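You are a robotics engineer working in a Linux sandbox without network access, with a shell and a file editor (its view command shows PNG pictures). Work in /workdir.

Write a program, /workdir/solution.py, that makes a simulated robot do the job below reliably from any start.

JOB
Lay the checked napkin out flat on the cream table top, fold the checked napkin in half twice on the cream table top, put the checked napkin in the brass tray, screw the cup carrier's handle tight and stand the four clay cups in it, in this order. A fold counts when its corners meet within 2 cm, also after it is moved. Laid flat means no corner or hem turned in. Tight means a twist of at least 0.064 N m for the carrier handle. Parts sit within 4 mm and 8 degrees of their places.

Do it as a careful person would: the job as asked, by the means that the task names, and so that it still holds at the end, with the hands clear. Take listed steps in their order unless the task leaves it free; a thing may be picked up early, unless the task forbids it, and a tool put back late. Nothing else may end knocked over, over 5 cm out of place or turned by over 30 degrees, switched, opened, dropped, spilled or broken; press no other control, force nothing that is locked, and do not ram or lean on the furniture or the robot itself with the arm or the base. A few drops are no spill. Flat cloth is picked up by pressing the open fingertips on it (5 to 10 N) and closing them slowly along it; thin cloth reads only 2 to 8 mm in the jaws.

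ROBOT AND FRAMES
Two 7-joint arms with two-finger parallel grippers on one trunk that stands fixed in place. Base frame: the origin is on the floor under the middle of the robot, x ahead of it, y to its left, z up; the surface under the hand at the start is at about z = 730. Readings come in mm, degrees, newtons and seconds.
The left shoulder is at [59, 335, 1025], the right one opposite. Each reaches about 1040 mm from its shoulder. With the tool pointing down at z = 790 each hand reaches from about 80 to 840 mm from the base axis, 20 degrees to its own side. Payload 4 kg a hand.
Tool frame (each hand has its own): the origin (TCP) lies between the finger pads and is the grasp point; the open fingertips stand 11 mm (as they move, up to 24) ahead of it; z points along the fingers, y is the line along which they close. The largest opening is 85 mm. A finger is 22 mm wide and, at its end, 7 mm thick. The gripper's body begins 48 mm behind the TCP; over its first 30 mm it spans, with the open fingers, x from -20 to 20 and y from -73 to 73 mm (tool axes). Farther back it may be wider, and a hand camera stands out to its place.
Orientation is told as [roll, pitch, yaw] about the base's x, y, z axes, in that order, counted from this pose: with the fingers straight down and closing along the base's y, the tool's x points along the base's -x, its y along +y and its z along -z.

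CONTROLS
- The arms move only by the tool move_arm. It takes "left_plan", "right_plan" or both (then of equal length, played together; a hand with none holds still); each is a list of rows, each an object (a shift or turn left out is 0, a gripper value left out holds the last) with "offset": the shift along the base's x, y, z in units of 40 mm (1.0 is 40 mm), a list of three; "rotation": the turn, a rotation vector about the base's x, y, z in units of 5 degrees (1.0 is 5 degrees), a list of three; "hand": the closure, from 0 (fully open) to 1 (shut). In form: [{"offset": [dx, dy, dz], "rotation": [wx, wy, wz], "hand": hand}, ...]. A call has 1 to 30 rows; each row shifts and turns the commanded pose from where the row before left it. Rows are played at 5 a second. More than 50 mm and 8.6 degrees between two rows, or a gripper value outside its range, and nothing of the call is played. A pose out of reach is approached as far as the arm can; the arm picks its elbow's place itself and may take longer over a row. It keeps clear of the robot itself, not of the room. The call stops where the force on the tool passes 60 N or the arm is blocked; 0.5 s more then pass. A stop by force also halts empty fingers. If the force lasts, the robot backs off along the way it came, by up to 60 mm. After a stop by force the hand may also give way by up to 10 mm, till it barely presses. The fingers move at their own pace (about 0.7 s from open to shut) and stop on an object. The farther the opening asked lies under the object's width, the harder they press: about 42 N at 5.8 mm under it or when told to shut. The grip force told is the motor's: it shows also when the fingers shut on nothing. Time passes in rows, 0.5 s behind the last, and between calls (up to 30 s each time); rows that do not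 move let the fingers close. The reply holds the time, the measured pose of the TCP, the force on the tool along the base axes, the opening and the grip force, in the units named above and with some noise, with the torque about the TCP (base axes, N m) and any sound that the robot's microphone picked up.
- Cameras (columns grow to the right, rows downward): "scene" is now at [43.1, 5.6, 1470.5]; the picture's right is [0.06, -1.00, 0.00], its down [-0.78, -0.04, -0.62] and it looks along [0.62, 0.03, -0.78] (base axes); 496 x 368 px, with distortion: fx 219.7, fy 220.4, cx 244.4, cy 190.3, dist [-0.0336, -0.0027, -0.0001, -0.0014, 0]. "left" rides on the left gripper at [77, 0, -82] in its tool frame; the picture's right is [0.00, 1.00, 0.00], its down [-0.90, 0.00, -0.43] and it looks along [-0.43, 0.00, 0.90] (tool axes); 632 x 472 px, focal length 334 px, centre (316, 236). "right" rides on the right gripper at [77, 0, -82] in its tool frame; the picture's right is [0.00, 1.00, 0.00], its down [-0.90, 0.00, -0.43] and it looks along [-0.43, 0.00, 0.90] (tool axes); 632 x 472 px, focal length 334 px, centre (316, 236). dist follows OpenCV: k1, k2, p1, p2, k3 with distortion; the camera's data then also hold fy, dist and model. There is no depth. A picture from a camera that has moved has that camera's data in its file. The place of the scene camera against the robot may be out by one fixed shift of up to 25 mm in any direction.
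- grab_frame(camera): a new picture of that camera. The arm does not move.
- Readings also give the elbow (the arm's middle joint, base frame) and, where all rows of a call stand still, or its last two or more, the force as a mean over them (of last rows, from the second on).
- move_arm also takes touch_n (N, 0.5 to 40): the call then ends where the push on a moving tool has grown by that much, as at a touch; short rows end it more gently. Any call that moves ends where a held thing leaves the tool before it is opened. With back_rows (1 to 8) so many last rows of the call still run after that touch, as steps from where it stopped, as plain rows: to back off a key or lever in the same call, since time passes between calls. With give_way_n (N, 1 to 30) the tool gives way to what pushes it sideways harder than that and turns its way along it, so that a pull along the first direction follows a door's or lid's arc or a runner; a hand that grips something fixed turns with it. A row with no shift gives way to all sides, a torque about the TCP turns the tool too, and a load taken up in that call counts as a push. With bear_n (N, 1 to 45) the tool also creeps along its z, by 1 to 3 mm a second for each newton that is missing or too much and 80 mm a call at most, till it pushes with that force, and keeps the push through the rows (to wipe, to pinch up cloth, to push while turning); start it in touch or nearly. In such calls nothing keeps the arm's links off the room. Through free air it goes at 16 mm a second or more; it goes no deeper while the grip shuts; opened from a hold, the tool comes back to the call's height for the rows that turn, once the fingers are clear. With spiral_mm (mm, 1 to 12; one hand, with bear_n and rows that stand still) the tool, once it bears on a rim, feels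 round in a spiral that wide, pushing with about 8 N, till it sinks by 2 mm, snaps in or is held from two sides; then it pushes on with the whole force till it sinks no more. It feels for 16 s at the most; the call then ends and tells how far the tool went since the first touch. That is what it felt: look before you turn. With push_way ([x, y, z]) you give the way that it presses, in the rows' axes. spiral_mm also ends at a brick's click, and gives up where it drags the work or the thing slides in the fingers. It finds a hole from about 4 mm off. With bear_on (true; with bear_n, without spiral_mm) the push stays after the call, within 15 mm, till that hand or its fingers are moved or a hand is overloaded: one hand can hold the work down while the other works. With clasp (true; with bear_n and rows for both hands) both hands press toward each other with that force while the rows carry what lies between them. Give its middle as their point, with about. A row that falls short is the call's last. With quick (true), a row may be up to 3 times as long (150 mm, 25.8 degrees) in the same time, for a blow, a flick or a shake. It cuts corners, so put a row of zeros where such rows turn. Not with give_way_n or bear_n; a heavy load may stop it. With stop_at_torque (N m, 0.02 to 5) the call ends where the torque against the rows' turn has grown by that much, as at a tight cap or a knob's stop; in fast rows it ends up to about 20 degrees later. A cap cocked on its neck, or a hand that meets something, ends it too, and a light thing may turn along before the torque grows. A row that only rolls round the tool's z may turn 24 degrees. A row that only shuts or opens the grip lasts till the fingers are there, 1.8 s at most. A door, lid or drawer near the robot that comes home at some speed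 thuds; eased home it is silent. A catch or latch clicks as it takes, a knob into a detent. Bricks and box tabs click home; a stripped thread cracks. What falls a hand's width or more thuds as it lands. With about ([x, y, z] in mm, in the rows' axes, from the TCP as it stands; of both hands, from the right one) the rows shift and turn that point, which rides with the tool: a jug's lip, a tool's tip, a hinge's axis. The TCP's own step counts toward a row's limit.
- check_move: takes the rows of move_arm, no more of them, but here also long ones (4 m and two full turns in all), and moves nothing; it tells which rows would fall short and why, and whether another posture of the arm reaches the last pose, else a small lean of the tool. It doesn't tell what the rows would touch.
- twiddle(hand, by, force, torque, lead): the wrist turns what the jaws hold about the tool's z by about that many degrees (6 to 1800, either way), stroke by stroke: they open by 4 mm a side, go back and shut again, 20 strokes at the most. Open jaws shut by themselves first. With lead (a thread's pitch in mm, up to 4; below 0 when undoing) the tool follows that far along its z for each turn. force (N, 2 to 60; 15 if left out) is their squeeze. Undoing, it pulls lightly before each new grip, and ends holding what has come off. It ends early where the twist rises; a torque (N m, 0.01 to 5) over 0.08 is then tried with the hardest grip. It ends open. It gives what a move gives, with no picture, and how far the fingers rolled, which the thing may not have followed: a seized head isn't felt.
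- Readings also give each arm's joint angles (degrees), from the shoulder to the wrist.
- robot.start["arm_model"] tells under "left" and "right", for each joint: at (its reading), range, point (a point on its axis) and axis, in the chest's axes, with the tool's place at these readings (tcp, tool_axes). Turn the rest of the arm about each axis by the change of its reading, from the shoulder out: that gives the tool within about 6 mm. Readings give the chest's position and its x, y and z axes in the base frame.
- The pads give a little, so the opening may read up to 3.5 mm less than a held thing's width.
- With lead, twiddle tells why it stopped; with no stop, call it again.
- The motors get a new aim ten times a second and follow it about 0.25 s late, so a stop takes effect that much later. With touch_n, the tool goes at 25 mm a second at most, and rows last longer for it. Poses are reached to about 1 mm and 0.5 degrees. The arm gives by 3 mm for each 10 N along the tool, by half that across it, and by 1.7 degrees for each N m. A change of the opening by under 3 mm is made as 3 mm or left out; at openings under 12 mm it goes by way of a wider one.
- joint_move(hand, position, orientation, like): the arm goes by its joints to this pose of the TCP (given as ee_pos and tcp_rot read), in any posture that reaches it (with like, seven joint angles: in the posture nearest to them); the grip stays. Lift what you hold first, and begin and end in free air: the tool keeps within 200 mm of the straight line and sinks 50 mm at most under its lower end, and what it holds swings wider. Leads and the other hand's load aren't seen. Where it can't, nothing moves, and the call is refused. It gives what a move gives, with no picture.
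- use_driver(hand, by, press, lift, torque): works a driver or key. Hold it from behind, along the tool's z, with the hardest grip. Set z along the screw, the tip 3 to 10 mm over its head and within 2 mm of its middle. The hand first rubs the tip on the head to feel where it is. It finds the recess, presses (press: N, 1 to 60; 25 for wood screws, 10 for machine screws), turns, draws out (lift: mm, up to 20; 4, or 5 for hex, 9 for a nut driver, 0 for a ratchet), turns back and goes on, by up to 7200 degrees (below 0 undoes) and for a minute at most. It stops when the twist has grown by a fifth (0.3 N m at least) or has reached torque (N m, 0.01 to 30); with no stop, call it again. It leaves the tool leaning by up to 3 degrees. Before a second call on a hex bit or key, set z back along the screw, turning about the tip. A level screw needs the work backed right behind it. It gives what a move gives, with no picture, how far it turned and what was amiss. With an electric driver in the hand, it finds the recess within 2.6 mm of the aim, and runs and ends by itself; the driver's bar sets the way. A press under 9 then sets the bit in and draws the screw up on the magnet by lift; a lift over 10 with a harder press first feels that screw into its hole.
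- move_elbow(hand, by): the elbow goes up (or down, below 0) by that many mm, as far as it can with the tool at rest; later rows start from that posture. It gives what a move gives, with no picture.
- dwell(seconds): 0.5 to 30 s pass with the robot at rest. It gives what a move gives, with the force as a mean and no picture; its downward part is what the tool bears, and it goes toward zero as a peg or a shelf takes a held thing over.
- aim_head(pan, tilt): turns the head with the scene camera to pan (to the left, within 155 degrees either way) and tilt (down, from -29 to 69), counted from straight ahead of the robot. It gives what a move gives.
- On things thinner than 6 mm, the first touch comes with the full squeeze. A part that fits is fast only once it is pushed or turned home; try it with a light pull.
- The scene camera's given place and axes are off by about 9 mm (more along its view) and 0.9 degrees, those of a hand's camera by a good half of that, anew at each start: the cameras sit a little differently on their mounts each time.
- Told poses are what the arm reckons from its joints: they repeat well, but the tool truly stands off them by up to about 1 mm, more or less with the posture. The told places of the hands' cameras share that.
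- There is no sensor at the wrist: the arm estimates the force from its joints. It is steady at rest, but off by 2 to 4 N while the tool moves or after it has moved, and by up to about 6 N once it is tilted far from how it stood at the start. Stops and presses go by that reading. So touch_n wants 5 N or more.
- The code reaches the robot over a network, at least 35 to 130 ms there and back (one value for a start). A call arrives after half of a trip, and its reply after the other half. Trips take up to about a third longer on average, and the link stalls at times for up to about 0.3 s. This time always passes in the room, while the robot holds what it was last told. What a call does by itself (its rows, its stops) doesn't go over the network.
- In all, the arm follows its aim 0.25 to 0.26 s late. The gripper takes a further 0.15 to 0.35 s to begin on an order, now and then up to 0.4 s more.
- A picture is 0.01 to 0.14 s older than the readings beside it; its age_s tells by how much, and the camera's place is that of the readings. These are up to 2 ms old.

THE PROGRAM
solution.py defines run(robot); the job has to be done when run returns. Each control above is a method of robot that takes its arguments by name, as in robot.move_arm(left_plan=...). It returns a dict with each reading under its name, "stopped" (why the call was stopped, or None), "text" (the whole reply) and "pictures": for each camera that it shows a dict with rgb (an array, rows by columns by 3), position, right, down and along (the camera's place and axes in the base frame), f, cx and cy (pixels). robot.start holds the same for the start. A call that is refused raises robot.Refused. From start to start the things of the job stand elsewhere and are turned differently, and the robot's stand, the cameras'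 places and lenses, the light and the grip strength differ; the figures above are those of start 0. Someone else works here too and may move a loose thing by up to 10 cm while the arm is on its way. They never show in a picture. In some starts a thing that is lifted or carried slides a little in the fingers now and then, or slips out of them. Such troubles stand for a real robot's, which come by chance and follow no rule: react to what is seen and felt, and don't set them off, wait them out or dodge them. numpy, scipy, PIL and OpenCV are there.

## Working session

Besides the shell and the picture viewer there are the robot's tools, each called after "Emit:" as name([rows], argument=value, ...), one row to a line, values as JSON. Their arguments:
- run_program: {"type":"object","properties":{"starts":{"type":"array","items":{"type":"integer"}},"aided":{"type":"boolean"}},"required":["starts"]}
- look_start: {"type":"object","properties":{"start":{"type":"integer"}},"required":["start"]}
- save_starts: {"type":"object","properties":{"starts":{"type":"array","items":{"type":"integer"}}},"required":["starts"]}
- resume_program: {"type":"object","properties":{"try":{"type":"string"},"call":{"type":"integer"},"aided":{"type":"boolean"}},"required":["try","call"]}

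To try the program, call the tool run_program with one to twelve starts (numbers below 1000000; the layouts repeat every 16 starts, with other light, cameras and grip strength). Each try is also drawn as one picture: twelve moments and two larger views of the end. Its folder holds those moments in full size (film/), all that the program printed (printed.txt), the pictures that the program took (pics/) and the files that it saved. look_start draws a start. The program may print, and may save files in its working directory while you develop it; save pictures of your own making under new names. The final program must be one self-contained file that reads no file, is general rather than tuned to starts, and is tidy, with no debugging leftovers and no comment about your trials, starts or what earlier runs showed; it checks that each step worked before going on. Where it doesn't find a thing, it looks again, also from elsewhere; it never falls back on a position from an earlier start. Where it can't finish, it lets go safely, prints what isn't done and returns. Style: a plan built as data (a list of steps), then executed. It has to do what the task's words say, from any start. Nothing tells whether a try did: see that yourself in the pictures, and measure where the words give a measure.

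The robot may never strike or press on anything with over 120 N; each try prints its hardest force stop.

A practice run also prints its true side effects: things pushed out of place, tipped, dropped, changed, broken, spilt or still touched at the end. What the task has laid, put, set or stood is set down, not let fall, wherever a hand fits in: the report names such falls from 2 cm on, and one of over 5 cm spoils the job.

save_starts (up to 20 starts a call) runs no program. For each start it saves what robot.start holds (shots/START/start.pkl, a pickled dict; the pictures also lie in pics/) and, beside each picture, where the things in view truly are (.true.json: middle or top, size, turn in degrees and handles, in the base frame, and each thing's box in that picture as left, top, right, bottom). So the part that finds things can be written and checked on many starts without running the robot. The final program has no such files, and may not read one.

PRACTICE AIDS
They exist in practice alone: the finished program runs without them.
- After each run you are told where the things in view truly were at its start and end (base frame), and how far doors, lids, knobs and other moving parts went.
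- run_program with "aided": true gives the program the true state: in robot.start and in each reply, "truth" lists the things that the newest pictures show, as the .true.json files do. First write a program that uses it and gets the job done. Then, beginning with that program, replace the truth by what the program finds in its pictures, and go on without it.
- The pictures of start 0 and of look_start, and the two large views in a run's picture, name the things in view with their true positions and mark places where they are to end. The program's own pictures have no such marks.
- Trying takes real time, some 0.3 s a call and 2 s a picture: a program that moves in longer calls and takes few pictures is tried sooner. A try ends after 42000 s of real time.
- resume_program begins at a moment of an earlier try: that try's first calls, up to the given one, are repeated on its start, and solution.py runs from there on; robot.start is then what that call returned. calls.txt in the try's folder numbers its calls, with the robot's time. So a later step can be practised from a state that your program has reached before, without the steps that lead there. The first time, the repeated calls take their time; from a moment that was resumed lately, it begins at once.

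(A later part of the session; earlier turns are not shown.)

View /workdir/viz/a.png

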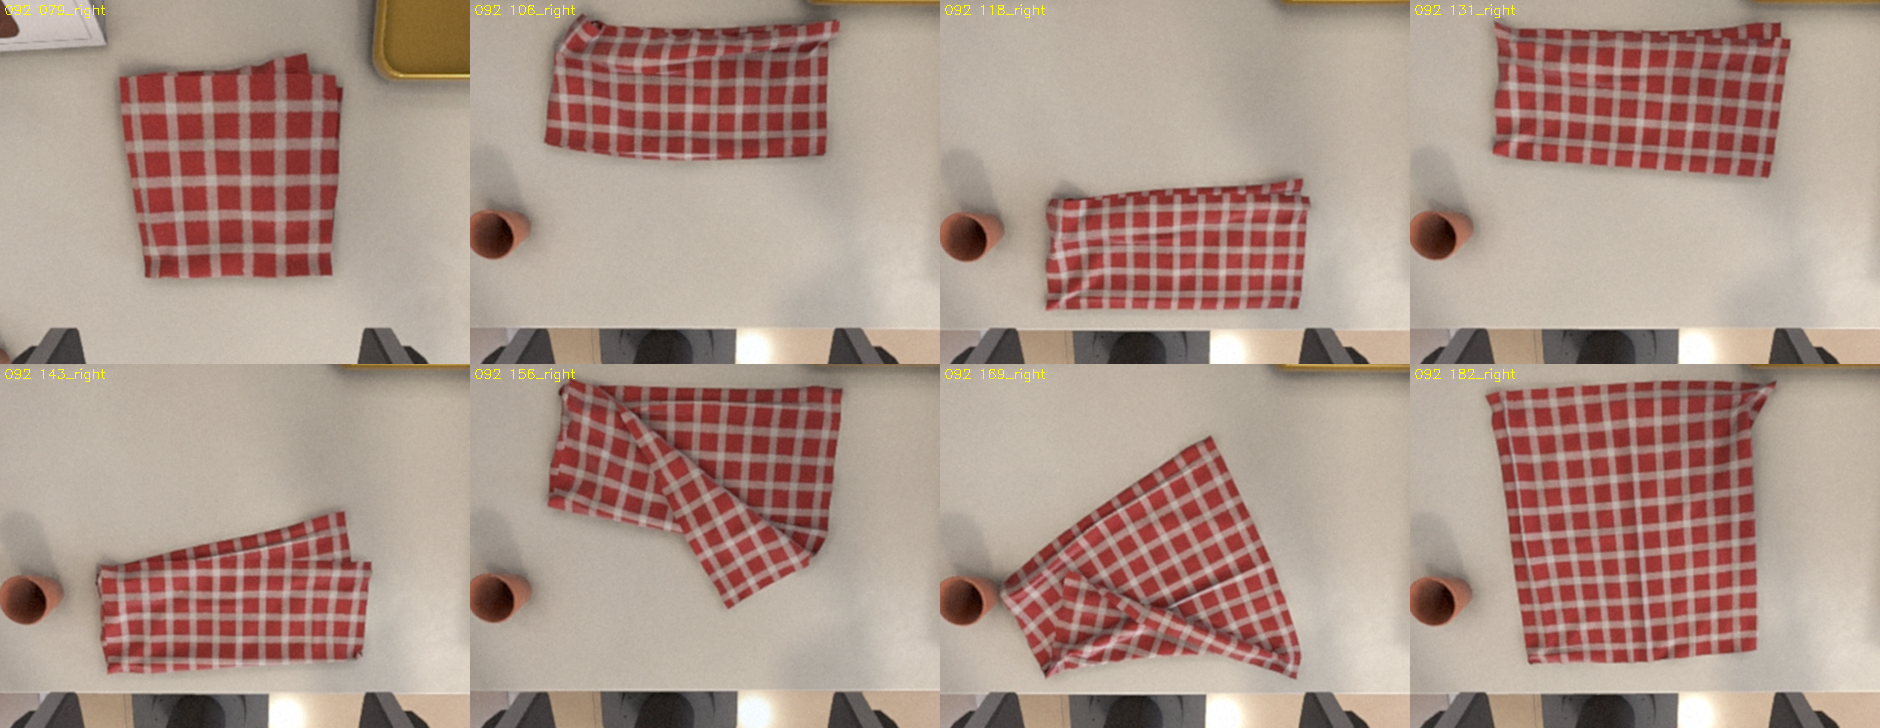

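```bash
cd /workdir; ls; wc -l src/*.py
```

```text
pics
runs
shots
solution.py
src
start0
tools
viz
   292 src/carrier.py
   163 src/cell.py
   483 src/cloth.py
    76 src/dev.py
    39 src/dev2.py
    33 src/devcar.py
    69 src/devjob.py
    51 src/devrun.py
    17 src/exp.py
    13 src/exp10.py
    15 src/exp2.py
     8 src/exp3.py
    55 src/exp4.py
    17 src/exp5.py
    34 src/exp6.py
    15 src/exp7.py
    17 src/exp8.py
     7 src/exp9.py
   461 src/find.py
    82 src/job.py
   251 src/motion.py
   116 src/sight.py
     5 src/var.py
  2319 total
```

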